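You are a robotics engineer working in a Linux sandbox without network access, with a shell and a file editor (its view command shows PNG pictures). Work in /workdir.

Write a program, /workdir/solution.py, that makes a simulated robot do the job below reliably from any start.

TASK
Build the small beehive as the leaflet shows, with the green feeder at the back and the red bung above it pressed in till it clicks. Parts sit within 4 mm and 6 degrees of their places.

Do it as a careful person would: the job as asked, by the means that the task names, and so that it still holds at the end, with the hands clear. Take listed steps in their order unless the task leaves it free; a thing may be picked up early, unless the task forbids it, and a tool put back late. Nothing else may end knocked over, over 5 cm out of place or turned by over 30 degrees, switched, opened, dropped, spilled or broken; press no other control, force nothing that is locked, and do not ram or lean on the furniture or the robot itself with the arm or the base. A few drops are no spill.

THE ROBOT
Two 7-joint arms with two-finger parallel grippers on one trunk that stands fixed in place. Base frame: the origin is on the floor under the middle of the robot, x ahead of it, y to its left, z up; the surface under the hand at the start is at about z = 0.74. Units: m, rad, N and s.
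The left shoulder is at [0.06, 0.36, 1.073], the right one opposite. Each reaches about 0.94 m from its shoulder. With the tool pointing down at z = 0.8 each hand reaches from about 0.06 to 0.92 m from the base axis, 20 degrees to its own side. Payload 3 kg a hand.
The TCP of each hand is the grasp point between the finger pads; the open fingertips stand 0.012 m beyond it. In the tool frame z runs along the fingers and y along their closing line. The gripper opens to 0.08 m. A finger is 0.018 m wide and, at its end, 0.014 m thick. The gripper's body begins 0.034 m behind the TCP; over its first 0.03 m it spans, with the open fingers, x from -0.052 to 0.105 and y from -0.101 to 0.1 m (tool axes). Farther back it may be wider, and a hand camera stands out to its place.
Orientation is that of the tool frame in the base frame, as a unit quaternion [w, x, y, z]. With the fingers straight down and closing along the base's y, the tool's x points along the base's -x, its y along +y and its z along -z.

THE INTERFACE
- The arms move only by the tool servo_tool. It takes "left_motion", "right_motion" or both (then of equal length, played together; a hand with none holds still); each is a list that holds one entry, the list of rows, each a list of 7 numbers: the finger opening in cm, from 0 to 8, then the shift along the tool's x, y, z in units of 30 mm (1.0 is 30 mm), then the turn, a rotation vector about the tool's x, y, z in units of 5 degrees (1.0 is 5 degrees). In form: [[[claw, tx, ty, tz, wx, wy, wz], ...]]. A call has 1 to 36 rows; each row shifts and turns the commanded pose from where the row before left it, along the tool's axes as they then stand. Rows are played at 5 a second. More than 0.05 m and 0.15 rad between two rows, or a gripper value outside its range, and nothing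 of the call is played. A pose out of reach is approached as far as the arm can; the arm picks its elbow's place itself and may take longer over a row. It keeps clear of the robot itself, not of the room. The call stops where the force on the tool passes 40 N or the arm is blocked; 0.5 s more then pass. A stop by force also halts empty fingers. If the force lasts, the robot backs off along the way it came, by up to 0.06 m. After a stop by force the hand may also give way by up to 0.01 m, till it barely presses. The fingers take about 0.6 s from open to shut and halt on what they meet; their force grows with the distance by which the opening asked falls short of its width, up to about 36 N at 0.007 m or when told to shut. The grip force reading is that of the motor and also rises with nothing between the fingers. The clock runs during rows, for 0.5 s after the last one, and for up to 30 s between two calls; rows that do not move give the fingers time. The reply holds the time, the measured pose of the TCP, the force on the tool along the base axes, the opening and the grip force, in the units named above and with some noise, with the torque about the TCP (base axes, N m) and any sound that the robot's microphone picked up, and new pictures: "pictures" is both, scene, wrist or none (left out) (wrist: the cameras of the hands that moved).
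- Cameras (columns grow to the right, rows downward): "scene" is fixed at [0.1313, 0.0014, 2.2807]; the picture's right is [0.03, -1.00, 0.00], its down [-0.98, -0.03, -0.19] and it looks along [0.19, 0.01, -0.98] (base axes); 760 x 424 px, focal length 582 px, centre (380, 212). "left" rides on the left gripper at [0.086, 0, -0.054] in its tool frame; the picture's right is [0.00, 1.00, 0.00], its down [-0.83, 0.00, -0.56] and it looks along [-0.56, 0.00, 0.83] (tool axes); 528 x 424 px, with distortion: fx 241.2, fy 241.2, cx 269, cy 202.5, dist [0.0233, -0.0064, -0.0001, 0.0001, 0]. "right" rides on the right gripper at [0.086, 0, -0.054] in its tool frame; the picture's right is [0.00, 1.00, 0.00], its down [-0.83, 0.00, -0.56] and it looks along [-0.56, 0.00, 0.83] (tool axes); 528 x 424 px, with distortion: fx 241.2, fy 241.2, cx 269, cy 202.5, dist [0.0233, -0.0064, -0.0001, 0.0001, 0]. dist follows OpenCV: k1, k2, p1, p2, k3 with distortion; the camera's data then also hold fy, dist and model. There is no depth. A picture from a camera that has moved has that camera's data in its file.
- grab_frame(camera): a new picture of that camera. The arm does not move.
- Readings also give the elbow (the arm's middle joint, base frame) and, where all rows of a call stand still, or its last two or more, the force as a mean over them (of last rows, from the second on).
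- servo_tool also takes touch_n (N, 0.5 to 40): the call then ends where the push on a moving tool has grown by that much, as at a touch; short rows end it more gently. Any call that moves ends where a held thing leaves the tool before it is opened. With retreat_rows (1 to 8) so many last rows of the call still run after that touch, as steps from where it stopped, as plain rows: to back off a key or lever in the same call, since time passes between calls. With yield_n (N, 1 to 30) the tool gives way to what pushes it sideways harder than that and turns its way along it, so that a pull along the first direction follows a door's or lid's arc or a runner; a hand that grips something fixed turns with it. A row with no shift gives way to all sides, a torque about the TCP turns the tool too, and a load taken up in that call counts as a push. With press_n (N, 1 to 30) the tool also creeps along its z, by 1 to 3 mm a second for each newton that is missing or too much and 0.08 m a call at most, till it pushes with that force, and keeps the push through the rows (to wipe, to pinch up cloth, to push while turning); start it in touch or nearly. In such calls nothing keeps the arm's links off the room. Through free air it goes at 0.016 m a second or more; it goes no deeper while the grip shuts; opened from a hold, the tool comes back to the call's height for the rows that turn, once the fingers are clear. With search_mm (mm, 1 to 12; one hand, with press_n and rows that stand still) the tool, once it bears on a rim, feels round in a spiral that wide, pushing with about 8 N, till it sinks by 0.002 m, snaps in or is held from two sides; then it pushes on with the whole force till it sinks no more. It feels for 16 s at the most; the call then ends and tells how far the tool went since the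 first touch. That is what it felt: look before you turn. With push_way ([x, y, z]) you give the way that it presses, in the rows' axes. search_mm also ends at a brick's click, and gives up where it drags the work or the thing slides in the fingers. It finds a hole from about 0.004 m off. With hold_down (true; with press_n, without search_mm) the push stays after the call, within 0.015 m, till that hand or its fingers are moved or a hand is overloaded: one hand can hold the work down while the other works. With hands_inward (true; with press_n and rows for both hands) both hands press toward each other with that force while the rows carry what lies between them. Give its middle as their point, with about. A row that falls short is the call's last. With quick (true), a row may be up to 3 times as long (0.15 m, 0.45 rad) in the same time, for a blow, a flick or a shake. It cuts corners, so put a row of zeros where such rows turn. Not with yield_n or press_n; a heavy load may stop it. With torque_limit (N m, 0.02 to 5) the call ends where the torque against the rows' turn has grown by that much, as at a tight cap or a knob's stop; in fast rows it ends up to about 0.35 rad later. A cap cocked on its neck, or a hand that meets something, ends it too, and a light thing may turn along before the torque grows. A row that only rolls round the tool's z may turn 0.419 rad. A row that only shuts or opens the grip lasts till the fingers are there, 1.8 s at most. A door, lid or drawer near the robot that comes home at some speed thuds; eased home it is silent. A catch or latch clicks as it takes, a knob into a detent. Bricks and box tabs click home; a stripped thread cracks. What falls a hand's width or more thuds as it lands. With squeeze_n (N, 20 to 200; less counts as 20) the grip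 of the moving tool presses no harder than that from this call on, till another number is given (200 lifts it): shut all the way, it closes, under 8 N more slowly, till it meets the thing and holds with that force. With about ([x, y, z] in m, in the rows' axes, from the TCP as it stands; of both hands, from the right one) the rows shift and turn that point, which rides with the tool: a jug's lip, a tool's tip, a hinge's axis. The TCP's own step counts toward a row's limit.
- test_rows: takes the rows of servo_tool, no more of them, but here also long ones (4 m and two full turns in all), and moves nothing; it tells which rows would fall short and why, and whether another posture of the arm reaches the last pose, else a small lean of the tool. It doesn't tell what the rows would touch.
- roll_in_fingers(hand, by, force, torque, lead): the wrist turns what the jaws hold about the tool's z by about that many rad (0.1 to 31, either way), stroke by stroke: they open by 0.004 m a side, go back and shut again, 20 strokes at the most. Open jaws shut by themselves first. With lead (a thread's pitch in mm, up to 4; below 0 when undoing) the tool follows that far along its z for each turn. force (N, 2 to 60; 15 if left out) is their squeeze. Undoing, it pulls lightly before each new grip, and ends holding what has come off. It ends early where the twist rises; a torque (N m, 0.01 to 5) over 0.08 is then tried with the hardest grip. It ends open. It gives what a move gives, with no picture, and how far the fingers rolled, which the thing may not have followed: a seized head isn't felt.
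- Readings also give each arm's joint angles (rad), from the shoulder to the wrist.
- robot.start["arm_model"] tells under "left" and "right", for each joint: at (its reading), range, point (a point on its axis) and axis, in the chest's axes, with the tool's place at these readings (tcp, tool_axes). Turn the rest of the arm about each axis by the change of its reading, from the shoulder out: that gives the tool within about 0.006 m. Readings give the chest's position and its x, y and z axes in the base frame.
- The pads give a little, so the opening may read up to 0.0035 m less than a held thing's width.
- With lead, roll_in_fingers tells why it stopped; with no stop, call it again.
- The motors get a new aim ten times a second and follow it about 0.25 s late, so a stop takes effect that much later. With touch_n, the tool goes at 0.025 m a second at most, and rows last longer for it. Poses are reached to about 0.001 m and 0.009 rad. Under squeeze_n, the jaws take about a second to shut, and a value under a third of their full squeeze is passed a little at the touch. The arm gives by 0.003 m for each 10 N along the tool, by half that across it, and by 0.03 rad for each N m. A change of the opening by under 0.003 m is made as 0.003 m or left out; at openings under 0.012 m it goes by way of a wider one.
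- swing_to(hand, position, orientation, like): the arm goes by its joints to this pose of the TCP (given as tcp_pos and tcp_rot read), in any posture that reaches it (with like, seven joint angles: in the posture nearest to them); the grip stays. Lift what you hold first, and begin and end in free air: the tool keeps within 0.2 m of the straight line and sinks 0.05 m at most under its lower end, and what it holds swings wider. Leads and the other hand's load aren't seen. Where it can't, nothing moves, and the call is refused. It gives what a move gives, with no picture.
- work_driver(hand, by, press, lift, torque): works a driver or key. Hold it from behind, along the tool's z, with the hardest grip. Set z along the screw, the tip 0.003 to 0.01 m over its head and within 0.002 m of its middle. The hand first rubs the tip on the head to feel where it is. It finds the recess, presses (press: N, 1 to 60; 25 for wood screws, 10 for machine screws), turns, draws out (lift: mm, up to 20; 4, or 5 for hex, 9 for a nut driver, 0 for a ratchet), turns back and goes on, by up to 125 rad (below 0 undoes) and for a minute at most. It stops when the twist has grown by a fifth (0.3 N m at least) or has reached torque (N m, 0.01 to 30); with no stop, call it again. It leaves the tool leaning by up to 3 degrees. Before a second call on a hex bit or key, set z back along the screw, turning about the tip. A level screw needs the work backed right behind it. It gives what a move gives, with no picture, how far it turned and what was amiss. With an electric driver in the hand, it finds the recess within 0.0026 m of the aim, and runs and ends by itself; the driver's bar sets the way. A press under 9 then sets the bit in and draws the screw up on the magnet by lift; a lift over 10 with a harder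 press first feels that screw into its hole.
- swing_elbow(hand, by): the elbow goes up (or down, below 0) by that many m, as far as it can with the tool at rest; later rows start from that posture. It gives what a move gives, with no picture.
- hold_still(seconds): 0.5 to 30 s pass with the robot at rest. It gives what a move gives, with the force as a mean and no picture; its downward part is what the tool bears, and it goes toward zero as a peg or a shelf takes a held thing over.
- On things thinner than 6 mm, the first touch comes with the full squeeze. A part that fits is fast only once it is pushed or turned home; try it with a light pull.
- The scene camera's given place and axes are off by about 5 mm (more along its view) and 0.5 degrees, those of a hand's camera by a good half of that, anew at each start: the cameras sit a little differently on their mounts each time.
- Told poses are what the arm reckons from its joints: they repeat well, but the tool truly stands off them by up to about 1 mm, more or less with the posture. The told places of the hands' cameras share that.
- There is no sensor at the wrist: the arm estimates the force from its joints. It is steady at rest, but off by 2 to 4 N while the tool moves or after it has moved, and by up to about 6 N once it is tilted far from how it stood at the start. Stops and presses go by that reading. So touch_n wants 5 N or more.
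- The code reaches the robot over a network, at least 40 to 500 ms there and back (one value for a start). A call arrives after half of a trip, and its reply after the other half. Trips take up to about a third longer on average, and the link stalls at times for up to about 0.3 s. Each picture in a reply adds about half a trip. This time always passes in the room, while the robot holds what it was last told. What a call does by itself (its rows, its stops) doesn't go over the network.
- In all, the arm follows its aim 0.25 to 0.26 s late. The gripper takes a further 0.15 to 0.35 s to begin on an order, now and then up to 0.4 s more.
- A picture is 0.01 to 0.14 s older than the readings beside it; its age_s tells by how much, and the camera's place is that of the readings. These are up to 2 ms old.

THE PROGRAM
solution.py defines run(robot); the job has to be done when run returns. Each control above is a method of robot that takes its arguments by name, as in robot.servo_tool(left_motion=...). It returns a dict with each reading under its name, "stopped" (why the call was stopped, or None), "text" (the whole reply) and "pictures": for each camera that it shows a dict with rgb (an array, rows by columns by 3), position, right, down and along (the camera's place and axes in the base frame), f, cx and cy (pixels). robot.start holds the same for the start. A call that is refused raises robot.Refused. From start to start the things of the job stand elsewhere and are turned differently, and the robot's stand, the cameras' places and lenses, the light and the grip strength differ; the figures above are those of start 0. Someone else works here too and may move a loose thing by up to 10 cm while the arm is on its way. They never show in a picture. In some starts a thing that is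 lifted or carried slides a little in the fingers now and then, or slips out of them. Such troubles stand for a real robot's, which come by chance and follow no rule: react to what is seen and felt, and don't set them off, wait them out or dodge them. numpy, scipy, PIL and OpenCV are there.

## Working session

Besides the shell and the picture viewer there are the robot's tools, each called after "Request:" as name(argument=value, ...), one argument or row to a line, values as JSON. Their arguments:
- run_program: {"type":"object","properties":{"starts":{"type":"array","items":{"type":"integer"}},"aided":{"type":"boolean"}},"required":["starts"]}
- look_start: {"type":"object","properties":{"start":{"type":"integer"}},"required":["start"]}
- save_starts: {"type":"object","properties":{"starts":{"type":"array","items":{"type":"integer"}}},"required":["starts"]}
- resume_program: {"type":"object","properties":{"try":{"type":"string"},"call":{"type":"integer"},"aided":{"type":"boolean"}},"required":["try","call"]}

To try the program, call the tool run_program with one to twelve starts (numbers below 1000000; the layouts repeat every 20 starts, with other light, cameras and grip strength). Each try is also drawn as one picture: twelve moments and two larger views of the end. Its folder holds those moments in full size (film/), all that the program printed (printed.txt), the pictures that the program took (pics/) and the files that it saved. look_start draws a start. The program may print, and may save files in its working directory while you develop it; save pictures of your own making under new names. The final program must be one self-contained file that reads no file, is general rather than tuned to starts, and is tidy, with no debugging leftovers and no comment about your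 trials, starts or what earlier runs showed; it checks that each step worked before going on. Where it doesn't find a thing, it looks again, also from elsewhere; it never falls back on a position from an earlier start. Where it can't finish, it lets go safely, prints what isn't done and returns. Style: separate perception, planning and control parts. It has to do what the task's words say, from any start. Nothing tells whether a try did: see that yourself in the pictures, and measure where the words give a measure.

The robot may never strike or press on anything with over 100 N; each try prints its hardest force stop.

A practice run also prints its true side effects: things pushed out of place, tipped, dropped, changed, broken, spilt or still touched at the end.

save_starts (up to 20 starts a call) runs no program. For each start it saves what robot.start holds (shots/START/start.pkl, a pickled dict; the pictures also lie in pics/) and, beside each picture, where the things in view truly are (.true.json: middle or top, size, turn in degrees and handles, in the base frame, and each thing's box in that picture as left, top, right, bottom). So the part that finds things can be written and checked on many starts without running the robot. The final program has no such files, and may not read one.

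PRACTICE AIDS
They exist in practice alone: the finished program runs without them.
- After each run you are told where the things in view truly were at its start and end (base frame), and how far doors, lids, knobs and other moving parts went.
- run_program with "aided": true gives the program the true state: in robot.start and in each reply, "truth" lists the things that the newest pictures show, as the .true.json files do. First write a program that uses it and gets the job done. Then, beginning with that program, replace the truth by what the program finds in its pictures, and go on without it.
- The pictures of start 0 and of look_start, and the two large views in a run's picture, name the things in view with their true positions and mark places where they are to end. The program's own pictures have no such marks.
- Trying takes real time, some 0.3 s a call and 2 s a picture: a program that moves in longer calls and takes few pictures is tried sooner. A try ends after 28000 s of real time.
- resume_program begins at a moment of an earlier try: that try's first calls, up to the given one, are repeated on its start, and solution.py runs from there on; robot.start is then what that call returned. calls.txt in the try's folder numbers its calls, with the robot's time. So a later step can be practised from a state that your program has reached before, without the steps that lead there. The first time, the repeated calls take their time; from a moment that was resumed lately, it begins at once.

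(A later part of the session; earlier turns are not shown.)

```bash
cd /workdir; ls; ls dev dev/src runs; wc -l dev/src/*.py dev/harness.py; cat solution.py; cat dev/harness.py
```

```text
dev
pics
runs
shots
solution.py
start0
v
dev:
X.pkl
__pycache__
col.pkl
colstat.py
ctl0.py
dims.py
geo.py
harness.py
layouts.py
lib0.py
load.py
models.py
mont.py
ov.py
sheet.py
src
t_all.py
t_col.py
t_ent.py
t_plan.py
t_survey.py

dev/src:
a_geometry.py
b_shapes.py
c_perception.py
d_planning.py
e_control.py
f_job.py

runs:
002_start3
003_start3
004_start3
005_start3
006_start3
007_start3
008_start3
009_start3
010_start3
011_start0
011_start1
012_start11
012_start13
012_start14
012_start15
012_start18
012_start2
012_start4
012_start5
012_start6
012_start7
  193 dev/src/a_geometry.py
  121 dev/src/b_shapes.py
  465 dev/src/c_perception.py
  248 dev/src/d_planning.py
  105 dev/src/e_control.py
  274 dev/src/f_job.py
   52 dev/harness.py
 1458 total
exec(compile(open('/workdir/dev/harness.py').read(),'/workdir/dev/harness.py','exec'))
"""dev wrapper: logs calls, truth and perception results to log.txt; pickles perception inputs"""
import sys,pickle,glob,time,copy,traceback,os
for _f in sorted(glob.glob('/workdir/dev/src/*.py')): exec(compile(open(_f).read(),_f,'exec'))
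np.set_printoptions(precision=1,suppress=True,linewidth=200)
LOG=None; N=[0,0.0]; TR={}; B=[None]
def NOTE(*a): print('%3d %4.0f'%tuple(N),*[round(x,2) if isinstance(x,float) else x for x in a],file=LOG,flush=True)
_print=print
def print(*a,**k):
    _print(*a,**k)
    if 'file' not in k: NOTE('PRINT',*a)
class Proxy:
    def __init__(s,r): s.r=r; s.start=r.start; s.Refused=r.Refused; s.hist=[]
    def __getattr__(s,n):
        def f(**k):
            r=getattr(s.r,n)(**k); N[0]+=1; N[1]=r.get('time',N[1])
            if n=='servo_tool' and (r['stopped'] or 'heard' in r['text']):
                h='left' if 'left_motion' in k else 'right'
                NOTE('  stop',h,str(r['stopped'])[:150].replace('the force on the tool changed by as much as was asked','TOUCH'),r[h+'_tcp_pos'],r[h+'_contact_force'],re.findall('heard: .*',r['text']))
            s.hist.append((N[0],n,{a:b for a,b in r.items() if a not in('pictures','text')},[(a.side,a.held.name) for a in B[0].arms.values() if a.held] if B[0] else []))
            return r
        return f
def wrapm(cls,name,after):
    f=getattr(cls,name)
    def g(self,*a,**k):
        t=time.process_time(); r=f(self,*a,**k); after(self,r,time.process_time()-t,*a,**k); return r
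    setattr(cls,name,g)
def dump(tag,w,views,**k):
    V=[dict(raw=np.clip(v.raw,0,255).round().astype(np.uint8),pose=v.pose,told=v.told,lens=v.lens,white=v.camera.white,hands=[(h.shape.solids[-1].corners[:,1].min()*2+5,h.pose) for h in v.hands]) for v in views]
    os.makedirs('d',exist_ok=True)
    pickle.dump(dict(views=V,things=[(t.name,t.pose,t.carrier and t.carrier.name) for t in w.things],**k),open('d/%03d_%s.pkl'%(N[0],tag),'wb'))
def a_loc(w,r,t,thing,views,radius,**k):
    if len(views)>6: return
    NOTE('locate',thing.name,r,support(w.group(thing),views,w.things),thing.middle,round(bearing(thing.pose[:2,0]),1),'%.1fs'%t); dump('loc',w,views,i=w.things.index(thing))
wrapm(World,'locate',a_loc)
def a_held(w,r,t,part,tool,rec,views):
    arm=[a for a in B[0].arms.values() if a.held is part][0]
    NOTE('held',part.name,np.array(r)*100,'inhand',offset(np.eye(4),inv(tool)@part.pose@inv(arm.grasp)),'obs',offset(views[1].told@views[1].camera.mount,views[1].pose),'%.1fs'%t); dump('held',w,views,i=w.things.index(part),tool=tool)
wrapm(World,'measure_held',a_held)
wrapm(World,'measure_seated',lambda w,r,t,part,rec,views:dump('seated',w,views,i=w.things.index(part)))
wrapm(World,'discover',lambda w,r,t,g,v:NOTE('discover',[x.name for x in r],w.table,[offset(np.eye(4),a.camera.mount) for a in B[0].arms.values()],'%.0fs'%t,'table',w.table_outline.reshape(-1,2).min(0),w.table_outline.reshape(-1,2).max(0)))
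wrapm(Planner,'grasp',lambda p,r,t,part:NOTE('plan',part.name,r and (r.side,round(float(r.cost),1),r.grip[:3,3],round(180-slant(r.grip))),'%.1fs'%t))
wrapm(Planner,'room_for',lambda p,r,t,part:NOTE('room',part.name,r and (r.part.name,r.grasp.side,r.grasp.grip[:3,3],round(180-slant(r.grasp.grip)),offset(r.part.pose,r.way[-1])),'%.1fs'%t))
_init=Builder.__init__
def init(s,r): _init(s,r); B[0]=s
Builder.__init__=init
_run=run
def run(robot):
    global LOG
    LOG=open('log.txt','w'); p=Proxy(robot); t=time.time()
    try: _run(p)
    except BaseException: NOTE(traceback.format_exc()); raise
    finally: NOTE('END real %.0f'%(time.time()-t)); pickle.dump(p.hist,open('hist.pkl','wb'))
```

```bash
cd /workdir; cat dev/src/a_geometry.py dev/src/b_shapes.py
```

```text
"""Builds the small beehive of the leaflet with two arms and their hand cameras.

Lengths are in mm and angles in degrees. A pose is a 4 x 4 matrix, in the base frame unless
its name says otherwise. The file runs from the bottom layer up: geometry, the shapes of the
parts, perception, planning, control, and last the job itself.
"""
import re
from collections import namedtuple
from functools import cached_property, lru_cache
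from itertools import islice, product

import cv2
import numpy as np
from numpy.linalg import inv, norm
from scipy.spatial.transform import Rotation


# ==========================================================================================
# Geometry
# ==========================================================================================

def shift(x=0.0, y=0.0, z=0.0):
    pose = np.eye(4)
    pose[:3, 3] = x, y, z
    return pose


def turn(x=0.0, y=0.0, z=0.0):
    """The pose that turns by this rotation vector."""
    pose = np.eye(4)
    pose[:3, :3] = cv2.Rodrigues(np.radians([x, y, z]))[0]
    return pose


def motion(six):
    """The pose with this shift and rotation vector."""
    return shift(*six[:3]) @ turn(*six[3:])


def offset(first, second):
    """Shift and rotation vector from one pose to another, in the axes of the first."""
    step = inv(first) @ second
    return np.r_[step[:3, 3], Rotation.from_matrix(step[:3, :3]).as_rotvec(degrees=True)]


def apply(pose, points):
    return points @ pose[:3, :3].T + pose[:3, 3]


def raised(pose, height):
    return shift(z=height) @ pose


def wrap(angle):
    return (angle + 180.0) % 360.0 - 180.0


def bearing(vector):
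    return np.degrees(np.arctan2(vector[1], vector[0]))


def slant(pose):
    """The angle between the pose's z axis and straight up."""
    return np.degrees(np.arccos(np.clip(pose[2, 2], -1.0, 1.0)))


class Solid:
    """A convex body of one material between two polygons with equally many corners."""

    def __init__(self, first, second, material):
        self.material = material
        self.corners = np.vstack([first, second]).astype(float)
        count = len(first)
        ring = np.arange(count)
        following = np.roll(ring, -1)
        faces = [ring, ring + count, *np.c_[ring, following, following + count, ring + count]]
        self.planes = np.array([self._plane(self.corners[face]) for face in faces])
        ends = np.r_[ring, ring + count, ring], np.r_[following, following + count, ring + count]
        self.edges = np.stack([self.corners[ends[0]], self.corners[ends[1]]], axis=1)

    def _plane(self, polygon):
        middle = polygon.mean(axis=0)
        normal = np.cross(polygon - middle, np.roll(polygon, -1, axis=0) - middle).sum(axis=0)
        normal *= np.sign(normal @ (middle - self.corners.mean(axis=0))) / norm(normal)
        return np.r_[normal, normal @ middle]

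    def meet(self, origin, rays):
        """How far along each ray it enters the solid (inf if never), and through which face."""
        rate = self.planes[:, :3] @ rays.T
        rate[rate == 0] = 1e-12
        reach = (self.planes[:, 3] - self.planes[:, :3] @ origin)[:, None] / rate
        entries = np.where(rate < 0, reach, -np.inf)
        entry, leave = entries.max(axis=0), np.where(rate > 0, reach, np.inf).min(axis=0)
        return np.where((0 < entry) & (entry < leave), entry, np.inf), entries.argmax(axis=0)


def prism(polygon, axis, low, high, material):
    """A polygon drawn out along one axis (0, 1 or 2)."""
    return Solid(*(np.insert(np.array(polygon, float), axis, at, axis=1) for at in (low, high)),
                 material)


def box(x0, x1, y0, y1, z0, z1, material):
    return prism([(x0, y0), (x1, y0), (x1, y1), (x0, y1)], 2, z0, z1, material)


def cone(lower_radius, upper_radius, z0, z1, material, x=0.0, y=0.0):
    angles = np.linspace(0, 2 * np.pi, 28, endpoint=False)
    rims = ([(x + radius * np.cos(a), y + radius * np.sin(a), z) for a in angles]
            for radius, z in ((lower_radius, z0), (upper_radius, z1)))
    return Solid(*rims, material)


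class Shape:
    """A rigid thing as convex solids. Turned by `period` about its z, it is the same again."""

    def __init__(self, solids, period=180):
        self.solids, self.period = solids, period
        self.corners = np.vstack([solid.corners for solid in solids])
        self.low, self.high = self.corners.min(axis=0), self.corners.max(axis=0)
        self.middle = (self.low + self.high) / 2
        self.radius = norm(self.corners - self.middle, axis=1).max()

    @cached_property
    def edge_points(self):
        """Points about 3 mm apart on all edges, and the direction of the edge at each."""
        points, ways = [], []
        for start, end in np.vstack([solid.edges for solid in self.solids]):
            length = norm(end - start)
            count = max(1, int(length / 3))
            points.append(start + np.outer((np.arange(count) + 0.5) / count, end - start))
            ways.append(np.tile((end - start) / length, (count, 1)))
        return np.vstack(points), np.vstack(ways)

    @cached_property
    def cloud(self):
        """Points on the edges and on the upper faces, for keeping the hand clear of them."""
        xs, ys = np.meshgrid(*(np.arange(self.low[i] + 2, self.high[i], 6) for i in (0, 1)))
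        heights, _ = from_above([Thing("", self, np.eye(4))], xs.ravel(), ys.ravel())
        tops = np.c_[xs.ravel(), ys.ravel(), heights][np.isfinite(heights)]
        return np.vstack([self.edge_points[0], tops])

    def symmetries(self):
        return [turn(z=angle) for angle in range(0, 360, self.period or 15)]


class Thing:
    """A shape, where it is believed to be, and the thing that it sits in (if any)."""

    def __init__(self, name, shape, pose=None, carrier=None):
        self.name, self.shape, self.pose, self.carrier = name, shape, pose, carrier

    @property
    def middle(self):
        return apply(self.pose, self.shape.middle)

    @property
    def heights(self):
        return apply(self.pose, self.shape.corners)[:, 2]


def cast(things, origin, rays):
    """Depth, material and upward part of the surface normal where rays first meet a thing."""
    depth, upward = np.full(len(rays), np.inf), np.ones(len(rays))
    material = np.full(len(rays), "table", dtype=object)
    units = rays / norm(rays, axis=1, keepdims=True)
    for thing in things:
        near = np.flatnonzero(
            norm(np.cross(units, thing.middle - origin), axis=1) < thing.shape.radius)
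        if not near.size:
            continue
        own_origin, own_rays = apply(inv(thing.pose), origin), rays[near] @ thing.pose[:3, :3]
        for solid in thing.shape.solids:
            distance, face = solid.meet(own_origin, own_rays)
            first = distance < depth[near] - 1e-6
            hit = near[first]
            depth[hit], material[hit] = distance[first], solid.material
            upward[hit] = solid.planes[face[first], :3] @ thing.pose[2, :3]
    return depth, material, upward


def from_above(things, xs, ys):
    """Height (-inf where there is nothing) and material of the things at these places."""
    far = 1e6
    rays = np.c_[xs - xs.mean(), ys - ys.mean(), np.full(len(xs), -far)] / far
    depth, material, _ = cast(things, np.array([xs.mean(), ys.mean(), far]), rays)
    return far - depth, material


def distance_to_segment(point, start, end):
    """As seen from above."""
    way, to_point = (end - start)[:2], (point - start)[:2]
    return norm(to_point - way * np.clip(to_point @ way / max(way @ way, 1e-9), 0, 1))


# ==========================================================================================
# The parts and the hand. Each part stands on z = 0 of its own frame; +y is the hive's back.
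# ==========================================================================================

SIDES = (-1, 1)
SLOT_PITCH = 34.0


def floor_shape():
    solids = [box(-80, 80, -144.6, 109.7, 14, 28, "brown"),
              box(-57.5, 57.5, 87, 101, 28, 44, "brown")]
    for s in SIDES:
        solids += [box(s * 50, s * 76, -143.6, 108.7, 0, 14, "brown"),
                   box(s * 57.5, s * 71.5, -85.8, 101, 28, 44, "brown"),
                   box(s * 65.5, s * 71.5, -101, -85.8, 28, 42.3, "brown")]
    for s, e in product(SIDES, SIDES):
        guide = np.array([(0, 28), (7.7, 28), (7.7, 55), (3, 55), (0, 52)])
        solids += [prism((guide + (72.5, 0)) * (s, 1), 1, e * 75.2, e * 110, "brown"),
                   prism((guide + (102, 0)) * (e, 1), 0, s * 52, s * 72.7, "brown")]
    return Shape(solids, period=360)


def entrance_shape():
    return Shape([box(-64.5, 64.5, -7, 7, 8.3, 15.4, "red"),
                  *(box(s * 14.3, s * 64.5, -7, 7, 0, 8.3, "red") for s in SIDES)])


def rack_solids(bottom, top):
    """Two notched walls on which five frames hang."""
    solids = []
    for s in SIDES:
        solids.append(box(s * 57.5, s * 65.5, -87, 87, 0, bottom, "pine"))
        for middle in np.arange(-2.5, 3) * SLOT_PITCH:
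            tooth = np.array([(-9, bottom), (-9, top - 2), (-7, top),
                              (7, top), (9, top - 2), (9, bottom)]) + (middle, 0)
            solids.append(prism(tooth, 0, s * 57.5, s * 65.5, "pine"))
    return solids


def body_shape():
    solids = rack_solids(93.3, 105.3)
    wall = np.array([(0, 0), (6, 0), (6, 113.3), (1.4, 113.3), (0, 111.8)])
    for s in SIDES:
        solids += [prism((wall + (65.5, 0)) * (s, 1), 1, -101, 101, "blue"),
                   prism((wall + (95, 0)) * (s, 1), 0, -71.5, 71.5, "blue"),
                   box(-65.5, 65.5, s * 87, s * 95, 0, 105.3, "pine")]
    return Shape(solids)


def stand_shape():
    solids = [box(-71.5, 71.5, -87, 87, 0, 5, "pine")]
    for s in SIDES:
        solids += [box(s * 57.4, s * 65.5, -87, 87, 5, 86, "pine"),
                   box(s * 65.5, s * 71.5, -87, 87, 5, 98, "pine")]
        for middle in np.arange(-2.5, 3) * SLOT_PITCH:
            y0, y1 = np.clip([middle - 8.6, middle + 8.6], -87, 87)
            solids.append(box(s * 57.4, s * 65.5, y0, y1, 86, 98, "pine"))
    return Shape(solids)


def comb_shape():
    return Shape([box(-64.5, 64.5, -7.5, 7.5, 76, 86, "pine"),
                  box(-46.5, 46.5, -6, 6, 0, 6, "pine"),
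                  box(-46.5, 46.5, -3, 3, 6, 76, "wax"),
                  *(box(s * 46.5, s * 52.5, -6, 6, 0, 76, "pine") for s in SIDES)])


def feeder_shape():
    return Shape([box(-64.5, 64.5, -7.5, 7.5, 76, 86, "green"),
                  box(-52.5, 52.5, -6, 6, 0, 76, "green"),
                  box(-48.5, 48.5, -4, 4, 84, 86.02, "dark")])


FEED_HOLE, CAGE_HOLE = (30.0, 68.2), (-36.0, -17.1)


def board_shape():
    return Shape([box(-64.7, 64.7, -94.3, 94.3, 0, 5.6, "pine"),
                  box(-6.6, 6.6, -24.6, 24.6, 5.6, 22.4, "brown"),
                  cone(10.7, 10.7, 4, 5.62, "hole", *FEED_HOLE),
                  cone(8.1, 8.1, 4, 5.62, "hole", *CAGE_HOLE)], period=360)


def cage_shape():
    return Shape([cone(6.6, 6.6, 0, 40.5, "yellow"), cone(11.8, 11.8, 40.5, 54, "yellow"),
                  cone(11.8, 10.6, 54, 55.3, "yellow")], period=0)


def bung_shape():
    return Shape([cone(9.8, 9.8, 0, 6, "crimson"), cone(14, 14, 6, 18.4, "crimson"),
                  cone(14, 12, 18.4, 20.2, "crimson")], period=0)


def roof_shape():
    return Shape([box(-7.7, 7.7, -115.5, 115.5, 62, 81.8, "slate"),
                  prism([(-80, 0), (80, 0), (80, 36), (0, 61.6), (-80, 36)], 1, -110, 110, "white"),
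                  *(prism([(0, 67.6), (s * 87, 39.5), (s * 87, 33.8), (0, 61.9)],
                          1, -116.3, 116.3, "slate") for s in SIDES)])


def block_shape():
    return Shape([box(-25, 25, -25, 25, 0, 30, "pine"), cone(8, 8, 28, 30.02, "dark")], period=90)


def hand_boxes(opening):
    """Fingers, casing, camera and wrist as rows (x0, x1, y0, y1, z0, z1) in the tool frame."""
    boxes = [(-25, 25, -101, 101, -100, -34), (-52, -20, -17, 17, -100, -38),
             (20, 108, -16, 16, -100, -50), (-50, 50, -50, 50, -300, -100)]
    for s, (thickness, tip) in product(SIDES, ((14.5, 12), (18.5, -3), (22.5, -9), (27, -15))):
        faces = sorted([s * opening / 2, s * (opening / 2 + thickness)])
        boxes.append((-9, 9, *faces, -34, tip))
    return np.array(boxes, float)


@lru_cache(maxsize=None)
def hand_shape(opening):
    """The hand with a margin round it, for leaving out what it hides in a picture."""
    grown = hand_boxes(opening) + np.tile([-2.5, 2.5], 3)
    return Shape([box(*limits, "robot") for limits in grown])
```

```bash
cd /workdir; cat dev/src/c_perception.py
```

```text
# ==========================================================================================
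# Perception
# ==========================================================================================

# Red, green and blue of an upward face of each material, the table's being 1.
COLOURS = {"table": (1.00, 1.00, 1.00), "white": (0.95, 0.95, 0.95), "hole": (0.60, 0.56, 0.50),
           "blue": (0.57, 0.76, 0.98), "pine": (1.15, 1.01, 0.82), "brown": (0.75, 0.52, 0.36),
           "red": (1.12, 0.57, 0.43), "crimson": (1.00, 0.50, 0.52), "green": (0.32, 0.58, 0.40),
           "slate": (0.38, 0.47, 0.45), "yellow": (1.25, 1.08, 0.33), "wax": (1.00, 0.75, 0.25),
           "dark": (0.10, 0.10, 0.08), "robot": (np.nan,) * 3}
# Mixes of red, green and blue in which hue counts for more than brightness, as shadows come and go.
OPPONENT = np.array([[1, -1, 0], [0, -0.7, 0.7], [0.17, 0.17, 0.17]], np.float32)


class Camera:
    """What is learnt about a hand's camera: how it sits on its mount, how it sees the table."""

    def __init__(self):
        self.mount = np.eye(4)
        self.white = None

    def balance(self, views):
        """Takes the table's colour to be the commonest bright hue in pictures of the table."""
        pixels = np.vstack([view.raw[:260:4, 100:430:4].reshape(-1, 3) for view in views])
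        pixels = pixels[pixels[:, 1] > max(np.median(pixels[:, 1]), 1)]
        hues = pixels[:, ::2] / pixels[:, 1:2]
        counts, *bins = np.histogram2d(*hues.T, bins=40, range=[(0.9, 1.3), (0.7, 1.1)])
        commonest = np.unravel_index(cv2.GaussianBlur(counts, (0, 0), 1.5).argmax(), counts.shape)
        hue = [edges[index] + 0.005 for edges, index in zip(bins, commonest)]
        self.white = np.median(pixels[norm(hues - hue, axis=1) < 0.04], axis=0)

    def colour(self, material, shade=1.0):
        return np.minimum(np.multiply(COLOURS[material], shade), 253 / self.white)


class View:
    """One picture, freed of distortion, with the camera's pose and the hands at that moment."""

    def __init__(self, picture, camera, hands):
        self.camera, self.hands = camera, hands
        self.told = shift(*1000 * np.array(picture["position"]))
        axes = np.array([picture["right"], picture["down"], picture["along"]]).T
        self.told[:3, :3] = Rotation.from_matrix(axes).as_matrix()
        self.pose = self.told @ camera.mount
        self.lens = np.array([[picture["f"], 0, picture["cx"]],
                              [0, picture.get("fy", picture["f"]), picture["cy"]], [0, 0, 1]])
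        self.size = picture["rgb"].shape[1::-1]
        maps = cv2.initUndistortRectifyMap(self.lens, np.array(picture.get("dist", [0.0] * 5)),
                                           None, self.lens, self.size, cv2.CV_32FC1)
        smooth = cv2.GaussianBlur(picture["rgb"].astype(np.float32), (0, 0), 0.7)
        self.raw = cv2.remap(smooth, *maps, cv2.INTER_CUBIC, borderMode=cv2.BORDER_REPLICATE)
        self._likeness = {}

    def project(self, points):
        """The pixels and depths of points."""
        seen = apply(inv(self.pose), points) @ self.lens.T
        return seen[:, :2] / np.maximum(seen[:, 2:], 1e-3), seen[:, 2]

    def cast(self, things, pixels):
        rays = np.c_[pixels, np.ones(len(pixels))] @ inv(self.lens).T @ self.pose[:3, :3].T
        return cast([*self.hands, *things], self.pose[:3, 3], rays)

    def expected(self, things, pixels):
        """The colours that these pixels should have (NaN on the robot)."""
        _, material, upward = self.cast(things, pixels)
        shade = 0.55 + 0.45 * np.clip(upward, 0, 1)
        colours = np.empty((len(pixels), 3))
        for name in set(material):
            colours[material == name] = self.camera.colour(name, shade[material == name, None])
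        return colours @ OPPONENT.T

    @cached_property
    def opponent(self):
        return (self.raw / self.camera.white).astype(np.float32) @ OPPONENT.T

    @cached_property
    def unhidden(self):
        """1 where no hand is in the way."""
        columns, rows = np.meshgrid(*(np.arange(1.5, side, 4) for side in self.size))
        free = np.isinf(self.cast([], np.c_[columns.ravel(), rows.ravel()])[0])
        return cv2.resize(free.reshape(rows.shape).astype(np.float32), self.size)

    def likeness(self, material):
        """How much each pixel looks like an upward face of the material, from 0 to 1."""
        if material not in self._likeness:
            wanted = OPPONENT @ self.camera.colour(material)
            hue, strength = self.opponent[..., :2], norm(wanted[:2])
            misfit = (np.log(np.maximum(self.opponent[..., 2] / wanted[2], 0.01)) / 0.35) ** 2
            if material == "table":
                misfit += (norm(hue, axis=2) / 0.025) ** 2
            else:
                along, across = hue @ wanted[:2] / strength, hue @ (wanted[1], -wanted[0]) / strength
                misfit += ((np.log(np.maximum(along / strength, 0.01)) / 0.4) ** 2
                           + (across / (0.012 + 0.12 * strength)) ** 2)
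            self._likeness[material] = (np.exp(-misfit / 2) * self.unhidden).astype(np.float32)
        return self._likeness[material]


def top_templates(group, cell):
    """The group from above about its first thing's middle, as {(material, height): kernel}.

    A kernel is positive on the material and negative in a band round it.
    """
    middle, fine = group[0].middle, 3
    half = int(max(norm(t.middle - middle) + t.shape.radius for t in group) / cell) + 4
    side = 2 * half + 1
    steps = (np.arange(side * fine) - (side * fine - 1) / 2) * cell / fine
    xs, ys = np.meshgrid(steps, steps)
    height, material = from_above(group, xs.ravel() + middle[0], ys.ravel() + middle[1])
    height = np.maximum(height, 0).reshape(xs.shape).astype(np.float32)
    material = material.reshape(xs.shape)

    def grown(image, by):
        return cv2.dilate(image, cv2.getStructuringElement(
            cv2.MORPH_ELLIPSE, (2 * int(by * fine / cell) + 1,) * 2))

    in_the_open = height > grown(height, 16) - 40
    names = [name for name in set(material[in_the_open]) - {"table", "hole", "dark"}
             if np.sum(in_the_open & (material == name)) * (cell / fine) ** 2 > 200]
    kernels = {}
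    for name in names:
        inside = in_the_open & (material == name)
        spread = grown(height * inside, 9)
        band = (spread > 0) & (material != name)
        weights = (inside / inside.sum() - band / band.sum()) * fine ** 2 / len(names)
        levels = 6 * np.round(np.where(inside, height, spread) / 6)
        for level in np.unique(levels[inside]):
            kernels[name, level] = cv2.resize((weights * (levels == level)).astype(np.float32),
                                              (side, side), interpolation=cv2.INTER_AREA)
    return kernels


def layer(views, material, corner, cell, size):
    """A level map from the corner on: how much all views agree on the material being there."""
    total, weight = 0.0, 0.3
    grid = shift(*corner) @ np.diag([cell, cell, 1.0, 1.0])
    for view in views:
        to_picture = view.lens @ (inv(view.pose) @ grid)[:3, [0, 1, 3]]
        ahead = np.add.outer(np.arange(size[1]) * to_picture[2, 1],
                             np.arange(size[0]) * to_picture[2, 0]) + to_picture[2, 2] > 0
        likeness, unhidden = (
            ahead * cv2.warpPerspective(image, to_picture, size,
                                        flags=cv2.INTER_LINEAR | cv2.WARP_INVERSE_MAP)
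            for image in (view.likeness(material), view.unhidden))
        total, weight = total + likeness, weight + unhidden
    return (total / weight).astype(np.float32)


def search(group, views, area, count=3, cell=3.0):
    """The likeliest slides and turns of the group, with its middle in (x0, y0, x1, y1).

    Returns (score, motion) pairs, the best first.
    """
    kernels = top_templates(group, cell)
    side = len(next(iter(kernels.values())))
    corner = np.array(area[:2]) - side // 2 * cell
    size = tuple(int(extent / cell) + side for extent in np.subtract(area[2:], area[:2]))
    layers = {key: layer(views, key[0], (*corner, key[1]), cell, size) for key in kernels}
    period = group[0].shape.period if slant(group[0].pose) < 10 else 360
    angles = np.arange(0, max(period, 1), min(15, np.degrees(5 / (side * cell / 2))))
    best, best_angle = -np.inf, 0.0
    for angle in angles:
        turning = cv2.getRotationMatrix2D((side // 2, side // 2), -angle, 1.0)
        score = sum(cv2.matchTemplate(layers[key], cv2.warpAffine(kernel, turning, (side, side)),
                                      cv2.TM_CCORR) for key, kernel in kernels.items())
        best_angle = np.where(score > best, angle, best_angle)
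        best = np.maximum(score, best)
    found = []
    for _ in range(count):
        row, column = np.unravel_index(best.argmax(), best.shape)
        place = shift(area[0] + column * cell, area[1] + row * cell)
        found.append((best[row, column],
                      place @ turn(z=best_angle[row, column]) @ shift(*-group[0].middle[:2])))
        cv2.circle(best, (int(column), int(row)), int(20 / cell), -1.0, -1)
    return found


# Points on a thing's edges (in its own frame) that a view should show, the axis that each edge
# runs along, the direction across it in the picture, and the step in colour that way.
Outline = namedtuple("Outline", "view thing points axis across step")


def outline(view, thing, scene):
    points, ways = thing.shape.edge_points
    pixels, depth = view.project(apply(thing.pose, points))
    along = view.project(apply(thing.pose, points + ways))[0] - pixels
    length = norm(along, axis=1)
    thinned = np.arange(len(points)) * 0.618 % 1 < length
    keep = np.flatnonzero((depth > 20) & thinned & (length * depth > 0.25 * view.lens[0, 0])
                          & np.all((pixels > 9) & (pixels < np.subtract(view.size, 10)), axis=1))
    keep = keep[view.cast(scene, pixels[keep])[0] > depth[keep] - 0.7]
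    across = along[keep, ::-1] * (-1, 1) / length[keep, None]
    beside = pixels[keep] + across * np.array([-1.6, -0.05, 0.05, 1.6])[:, None, None]
    colours = view.expected(scene, beside.reshape(-1, 2)).reshape(4, -1, 3)
    step, wide_step = colours[2] - colours[1], colours[3] - colours[0]
    clean = (norm(step, axis=1) > 0.09) & (norm(wide_step - step, axis=1) < 0.4 * norm(step, axis=1))
    keep = keep[clean]
    return Outline(view, thing, points[keep], np.abs(ways[keep]).argmax(axis=1), across[clean],
                   step[clean])


def find_edges(line, reach):
    """For each point of the outline, the pixel of the matching edge within reach (or NaN)."""
    pixels, _ = line.view.project(apply(line.thing.pose, line.points))
    offsets = np.arange(-reach - 1, reach + 1.1, 0.5)
    profile = 0.0
    for aside in (-1.2, 0, 1.2):
        at = (pixels + aside * line.across[:, ::-1] * (1, -1))[:, None]
        at = (at + line.across[:, None] * offsets[:, None]).astype(np.float32)
        profile = profile + cv2.remap(line.view.opponent, at, None, cv2.INTER_CUBIC,
                                      borderMode=cv2.BORDER_REPLICATE) / 3
    slope = profile[:, 2:] - profile[:, :-2]
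    size = norm(line.step, axis=1, keepdims=True)
    rise = np.einsum("ijk,ik->ij", slope, line.step / size)
    before, here, after = rise[:, :-2], rise[:, 1:-1], rise[:, 2:]
    agreement = here / (norm(slope[:, 1:-1], axis=2) + 1e-9)
    peak = (here >= before) & (here > after) & (here > 0.006 + 0.045 * size) & (agreement > 0.5)
    offsets = offsets[2:-2]
    merit = (peak * np.sqrt(np.clip(here / size, 0, 0.3)) * agreement ** 2
             * np.exp(-(offsets / reach) ** 2))
    chosen = np.arange(len(pixels)), merit.argmax(axis=1)
    bend = np.minimum(before[chosen] - 2 * here[chosen] + after[chosen], -1e-9)
    distance = offsets[chosen[1]] + 0.25 * (before[chosen] - after[chosen]) / bend
    return pixels + line.across * np.where(merit[chosen] > 0, distance, np.nan)[:, None]


class Freedom:
    """Things or views that may move together, about their frames, by about so much."""

    def __init__(self, movers, frames, leeway):
        self.frames = dict(zip(movers, frames))
        self.leeway = np.array(leeway, float)
        self.used = np.zeros(6)

    def move(self, step):
        self.used += step
        for mover, frame in self.frames.items():
            mover.pose = frame @ motion(step) @ inv(frame) @ mover.pose


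def together(group, leeway, frame=None):
    return Freedom(group, [group[0].pose if frame is None else frame] * len(group), leeway)


def each_alike(views, mm, degrees):
    return Freedom(views, [view.pose for view in views], [mm] * 3 + [degrees] * 3)


def edge_equations(line, edges, freedoms):
    """How far the outline lies off the edges found, and how that changes with the freedoms."""
    view, seen = line.view, ~np.isnan(edges[:, 0])
    points, across = apply(line.thing.pose, line.points[seen]), line.across[seen]
    pixels, depth = view.project(points)
    gradient = np.c_[across, -np.sum(across * pixels, axis=1)] @ view.lens / depth[:, None]
    gradient = gradient @ view.pose[:3, :3].T
    slopes = np.zeros((len(points), len(freedoms), 6))
    for index, freedom in enumerate(freedoms):
        for mover, sign in ((line.thing, 1), (view, -1)):
            if mover in freedom.frames:
                frame = freedom.frames[mover]
                local = gradient @ frame[:3, :3]
                slopes[:, index] += sign * np.c_[
                    local, np.radians(np.cross(apply(inv(frame), points), local))]
    return np.sum(across * (pixels - edges[seen]), axis=1), slopes.reshape(-1, 6 * len(freedoms))


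def fit(things, views, scene, freedoms, reaches=(8, 4, 2.5)):
    """Uses the freedoms to lay the things' edges on those in the pictures."""
    stiffness = np.concatenate([freedom.leeway for freedom in freedoms]) ** -2
    for reach in reaches:
        lines = [line for view, thing in product(views, things)
                 if len((line := outline(view, thing, scene)).points)]
        for _ in range(2):
            edges = [find_edges(line, reach) for line in lines]
            for tolerance in (reach / 2, reach / 3, reach / 5):
                matrix = np.diag(stiffness)
                pull = stiffness * np.concatenate([freedom.used for freedom in freedoms])
                for line, found in zip(lines, edges):
                    miss, slopes = edge_equations(line, found, freedoms)
                    weighted = slopes.T / (1 + (miss / tolerance) ** 2) / (1 + (reach / 8) ** 2)
                    matrix += weighted @ slopes
                    pull += weighted @ miss
                for freedom, step in zip(freedoms, np.linalg.solve(matrix, -pull).reshape(-1, 6)):
                    freedom.move(step)


def support(things, views, scene):
    """The share of the things' expected edges that the pictures show where they should be.

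    Short edges count for more than their length, so that a slide along the long ones shows.
    """
    shown, expected = 0.0, 1.5
    for view, thing in product(views, things):
        line = outline(view, thing, scene)
        if len(line.points):
            pixels, depth = view.project(apply(thing.pose, line.points))
            miss = norm(find_edges(line, 3) - pixels, axis=1)
            weights = np.bincount(line.axis)[line.axis] ** -0.5
            shown += weights[miss < np.maximum(1.0, 0.6 * view.lens[0, 0] / depth)].sum()
            expected += weights.sum()
    return shown / expected


def best_fit(group, guesses, views, scene, freedoms, enough=1.0):
    """Fits the group from each guess (a motion), keeps the best and returns its support.

    `freedoms` makes the freedoms for a fit; a support of `enough` ends the trying.
    """
    movers = [*scene, *views]
    start = best = [mover.pose for mover in movers]
    best_support = -1.0
    for guess in guesses:
        for mover, pose in zip(movers, start):
            mover.pose = guess @ pose if mover in group else pose
        free = freedoms()
        fit([t for t in scene if any(t in f.frames for f in free)], views, scene, free)
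        shown = support(group, views, scene)
        if shown > best_support + 0.02:
            best_support, best = shown, [mover.pose for mover in movers]
        if best_support >= enough:
            break
    for mover, pose in zip(movers, best):
        mover.pose = pose
    return best_support


def about(frame, step):
    """The step, given in the frame's axes, as a motion in the base frame."""
    return frame @ step @ inv(frame)


class World:
    """What is believed about the table and the things on it, and how pictures correct that."""

    AREA = (200.0, -620.0, 1020.0, 760.0)
    FOUND = 0.5

    def __init__(self):
        self.table = 740.0
        self.table_outline = None
        self.things = []

    def group(self, thing):
        """Everything that slides with the thing, the one that stands on the table first."""
        root = thing.carrier or thing
        return [root] + [other for other in self.things if other.carrier is root]

    def discover(self, groups, views):
        """Finds the groups anywhere on the table and, with them, how the cameras are mounted.

        Returns the things that the pictures do not bear out.
        """
        for group in groups:
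            _, move = search(group, views, self.AREA, count=1)[0]
            for thing in group:
                thing.pose = move @ thing.pose
        self.things = [thing for group in groups for thing in group]
        self.calibrate(views)
        self.trace_table(views)
        return [group[0] for group in groups
                if not self.locate(group[0], views, None, either_way=True)
                and not self.locate(group[0], views, 2000, either_way=True)]

    def calibrate(self, views):
        cameras = {view.camera: [v for v in views if v.camera is view.camera] for view in views}
        height = together(self.things, (0.01, 0.01, 1.5, 0.01, 0.01, 0.01), shift(550, 0, 740))
        freedoms = [height, *(each_alike(own, 3, 0.3) for own in cameras.values()),
                    *(each_alike([view], 0.3, 0.03) for view in views),
                    *(self.sliding(thing) for thing in self.things if not thing.carrier)]
        fit(self.things, views, self.things, freedoms)
        self.table += height.used[2]
        for camera, own in cameras.items():
            camera.mount = motion(np.mean([offset(v.told, v.pose) for v in own], axis=0))

    def trace_table(self, views, cell=5.0):
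        """Outlines the table: the hull of its largest patch of colour and of the things on it."""
        corner = np.array(self.AREA[:2])
        size = tuple(int(extent / cell) for extent in self.AREA[2:] - corner)
        bare = (layer(views, "table", (*corner, self.table), cell, size) > 0.35).astype(np.uint8)
        _, patches = cv2.connectedComponents(cv2.morphologyEx(bare, cv2.MORPH_OPEN, np.ones((7, 7))))
        places = [thing.middle[:2] for thing in self.things]
        for number in range(1, patches.max() + 1):
            cells = corner + cell * np.argwhere(patches == number)[:, ::-1]
            if min(norm(cells - thing.middle[:2], axis=1).min() - thing.shape.radius
                   for thing in self.things) < 30:
                places += list(cells)
        self.table_outline = cv2.convexHull(np.array(places, np.float32))

    def on_table(self, points):
        """The share of the points that lie over the table."""
        return np.mean([cv2.pointPolygonTest(self.table_outline, (x, y), False) >= 0
                        for x, y in points[:, :2].tolist()])

    def shove(self, root, pose):
        """Notes that a thing, with all that sits in it, has come to this pose."""
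        move = pose @ inv(root.pose)
        for thing in self.group(root):
            thing.pose = move @ thing.pose

    def sliding(self, thing):
        return together(self.group(thing), (20, 20, 0.4, 0.15, 0.15, 10))

    def play(self, thing):
        """The freedoms of the thing's group on the table and of its members in their seats."""
        riders = self.group(thing)[1:]
        return [self.sliding(thing), *(together([t], (0.5, 0.5, 0.2, 0.2, 0.2, 0.3)) for t in riders)]

    def locate(self, thing, views, radius, either_way=False):
        """Corrects the place of the thing's group, searching that far round; True if it is seen."""
        group = self.group(thing)
        root, before = group[0], [t.pose for t in group]
        guesses = [np.eye(4)]
        if radius:
            area = np.clip(np.add.outer([-radius, radius], root.middle[:2]),
                           self.AREA[:2], self.AREA[2:]).ravel()
            guesses += [move for score, move in search(group, views, area) if score > 0.05]
        if root.shape.period == 360:
            half_turn = about(shift(*root.middle), turn(z=180))
            guesses += [move @ half_turn for move in guesses[0 if either_way else 1:]]
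        guesses = self._distinct(root, guesses)
        shown = best_fit(group, guesses, views, self.things, lambda: self.play(thing))
        if shown < self.FOUND:
            for member, pose in zip(group, before):
                member.pose = pose
        return shown >= self.FOUND

    @staticmethod
    def _distinct(root, guesses):
        """The guesses turned, where the shape allows it, as little as possible; no two alike."""
        kept = []
        for guess in guesses:
            same = [guess @ about(root.pose, symmetry) for symmetry in root.shape.symmetries()]
            guess = max(same, key=lambda move: np.trace(move[:3, :3]))
            steps = [offset(other @ root.pose, guess @ root.pose) for other in kept]
            if all(norm(step[:3]) > 6 or (root.shape.period and norm(step[3:]) > 5) for step in steps):
                kept.append(guess)
        return kept

    def measure_held(self, part, tool, receiver, views):
        """Fits the held part and what it goes into; the first view is the holding hand's own.

        Returns the supports of the two.
        """
        def freedoms():
            return [together([part], (6, 0.3, 6, 1.0, 6, 0.5), tool), *self.play(receiver),
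                    *(each_alike([view], 1.2, 0.2) for view in views[1:])]

        slides = [(0, 0, 0), (0, 6, 0), (7, 0, 0), (-7, 0, 0), (0, 0, 9), (0, 0, -9),
                  (14, 3, 0), (-14, 3, 0), (0, 3, 20), (0, 3, -20)]
        guesses = [about(tool, shift(x, 0, z) @ turn(y=angle)) for x, z, angle in slides]
        return (best_fit([part], guesses, views, self.things, freedoms, enough=0.72),
                support(self.group(receiver), views, self.things))

    def measure_seated(self, part, receiver, views):
        """Fits a part that was let go in its seat, where it may have hung up; returns its support."""
        def freedoms():
            return [together([part], (2, 2, 5, 4, 4, 2), shift(*part.middle)), *self.play(receiver),
                    *(each_alike([view], 1.2, 0.2) for view in views[1:])]

        hang_ups = [(0, 0, 0), (6, 0, 0), (13, 0, 0), (7, 0, 6), (7, 0, -6), (7, 5, 0), (7, -5, 0)]
        guesses = [about(part.pose @ shift(*part.shape.middle), motion((0, 0, z, x, y, 0)))
                   for z, x, y in hang_ups]
        return best_fit([part], guesses, views, self.things, freedoms, enough=0.72)
```

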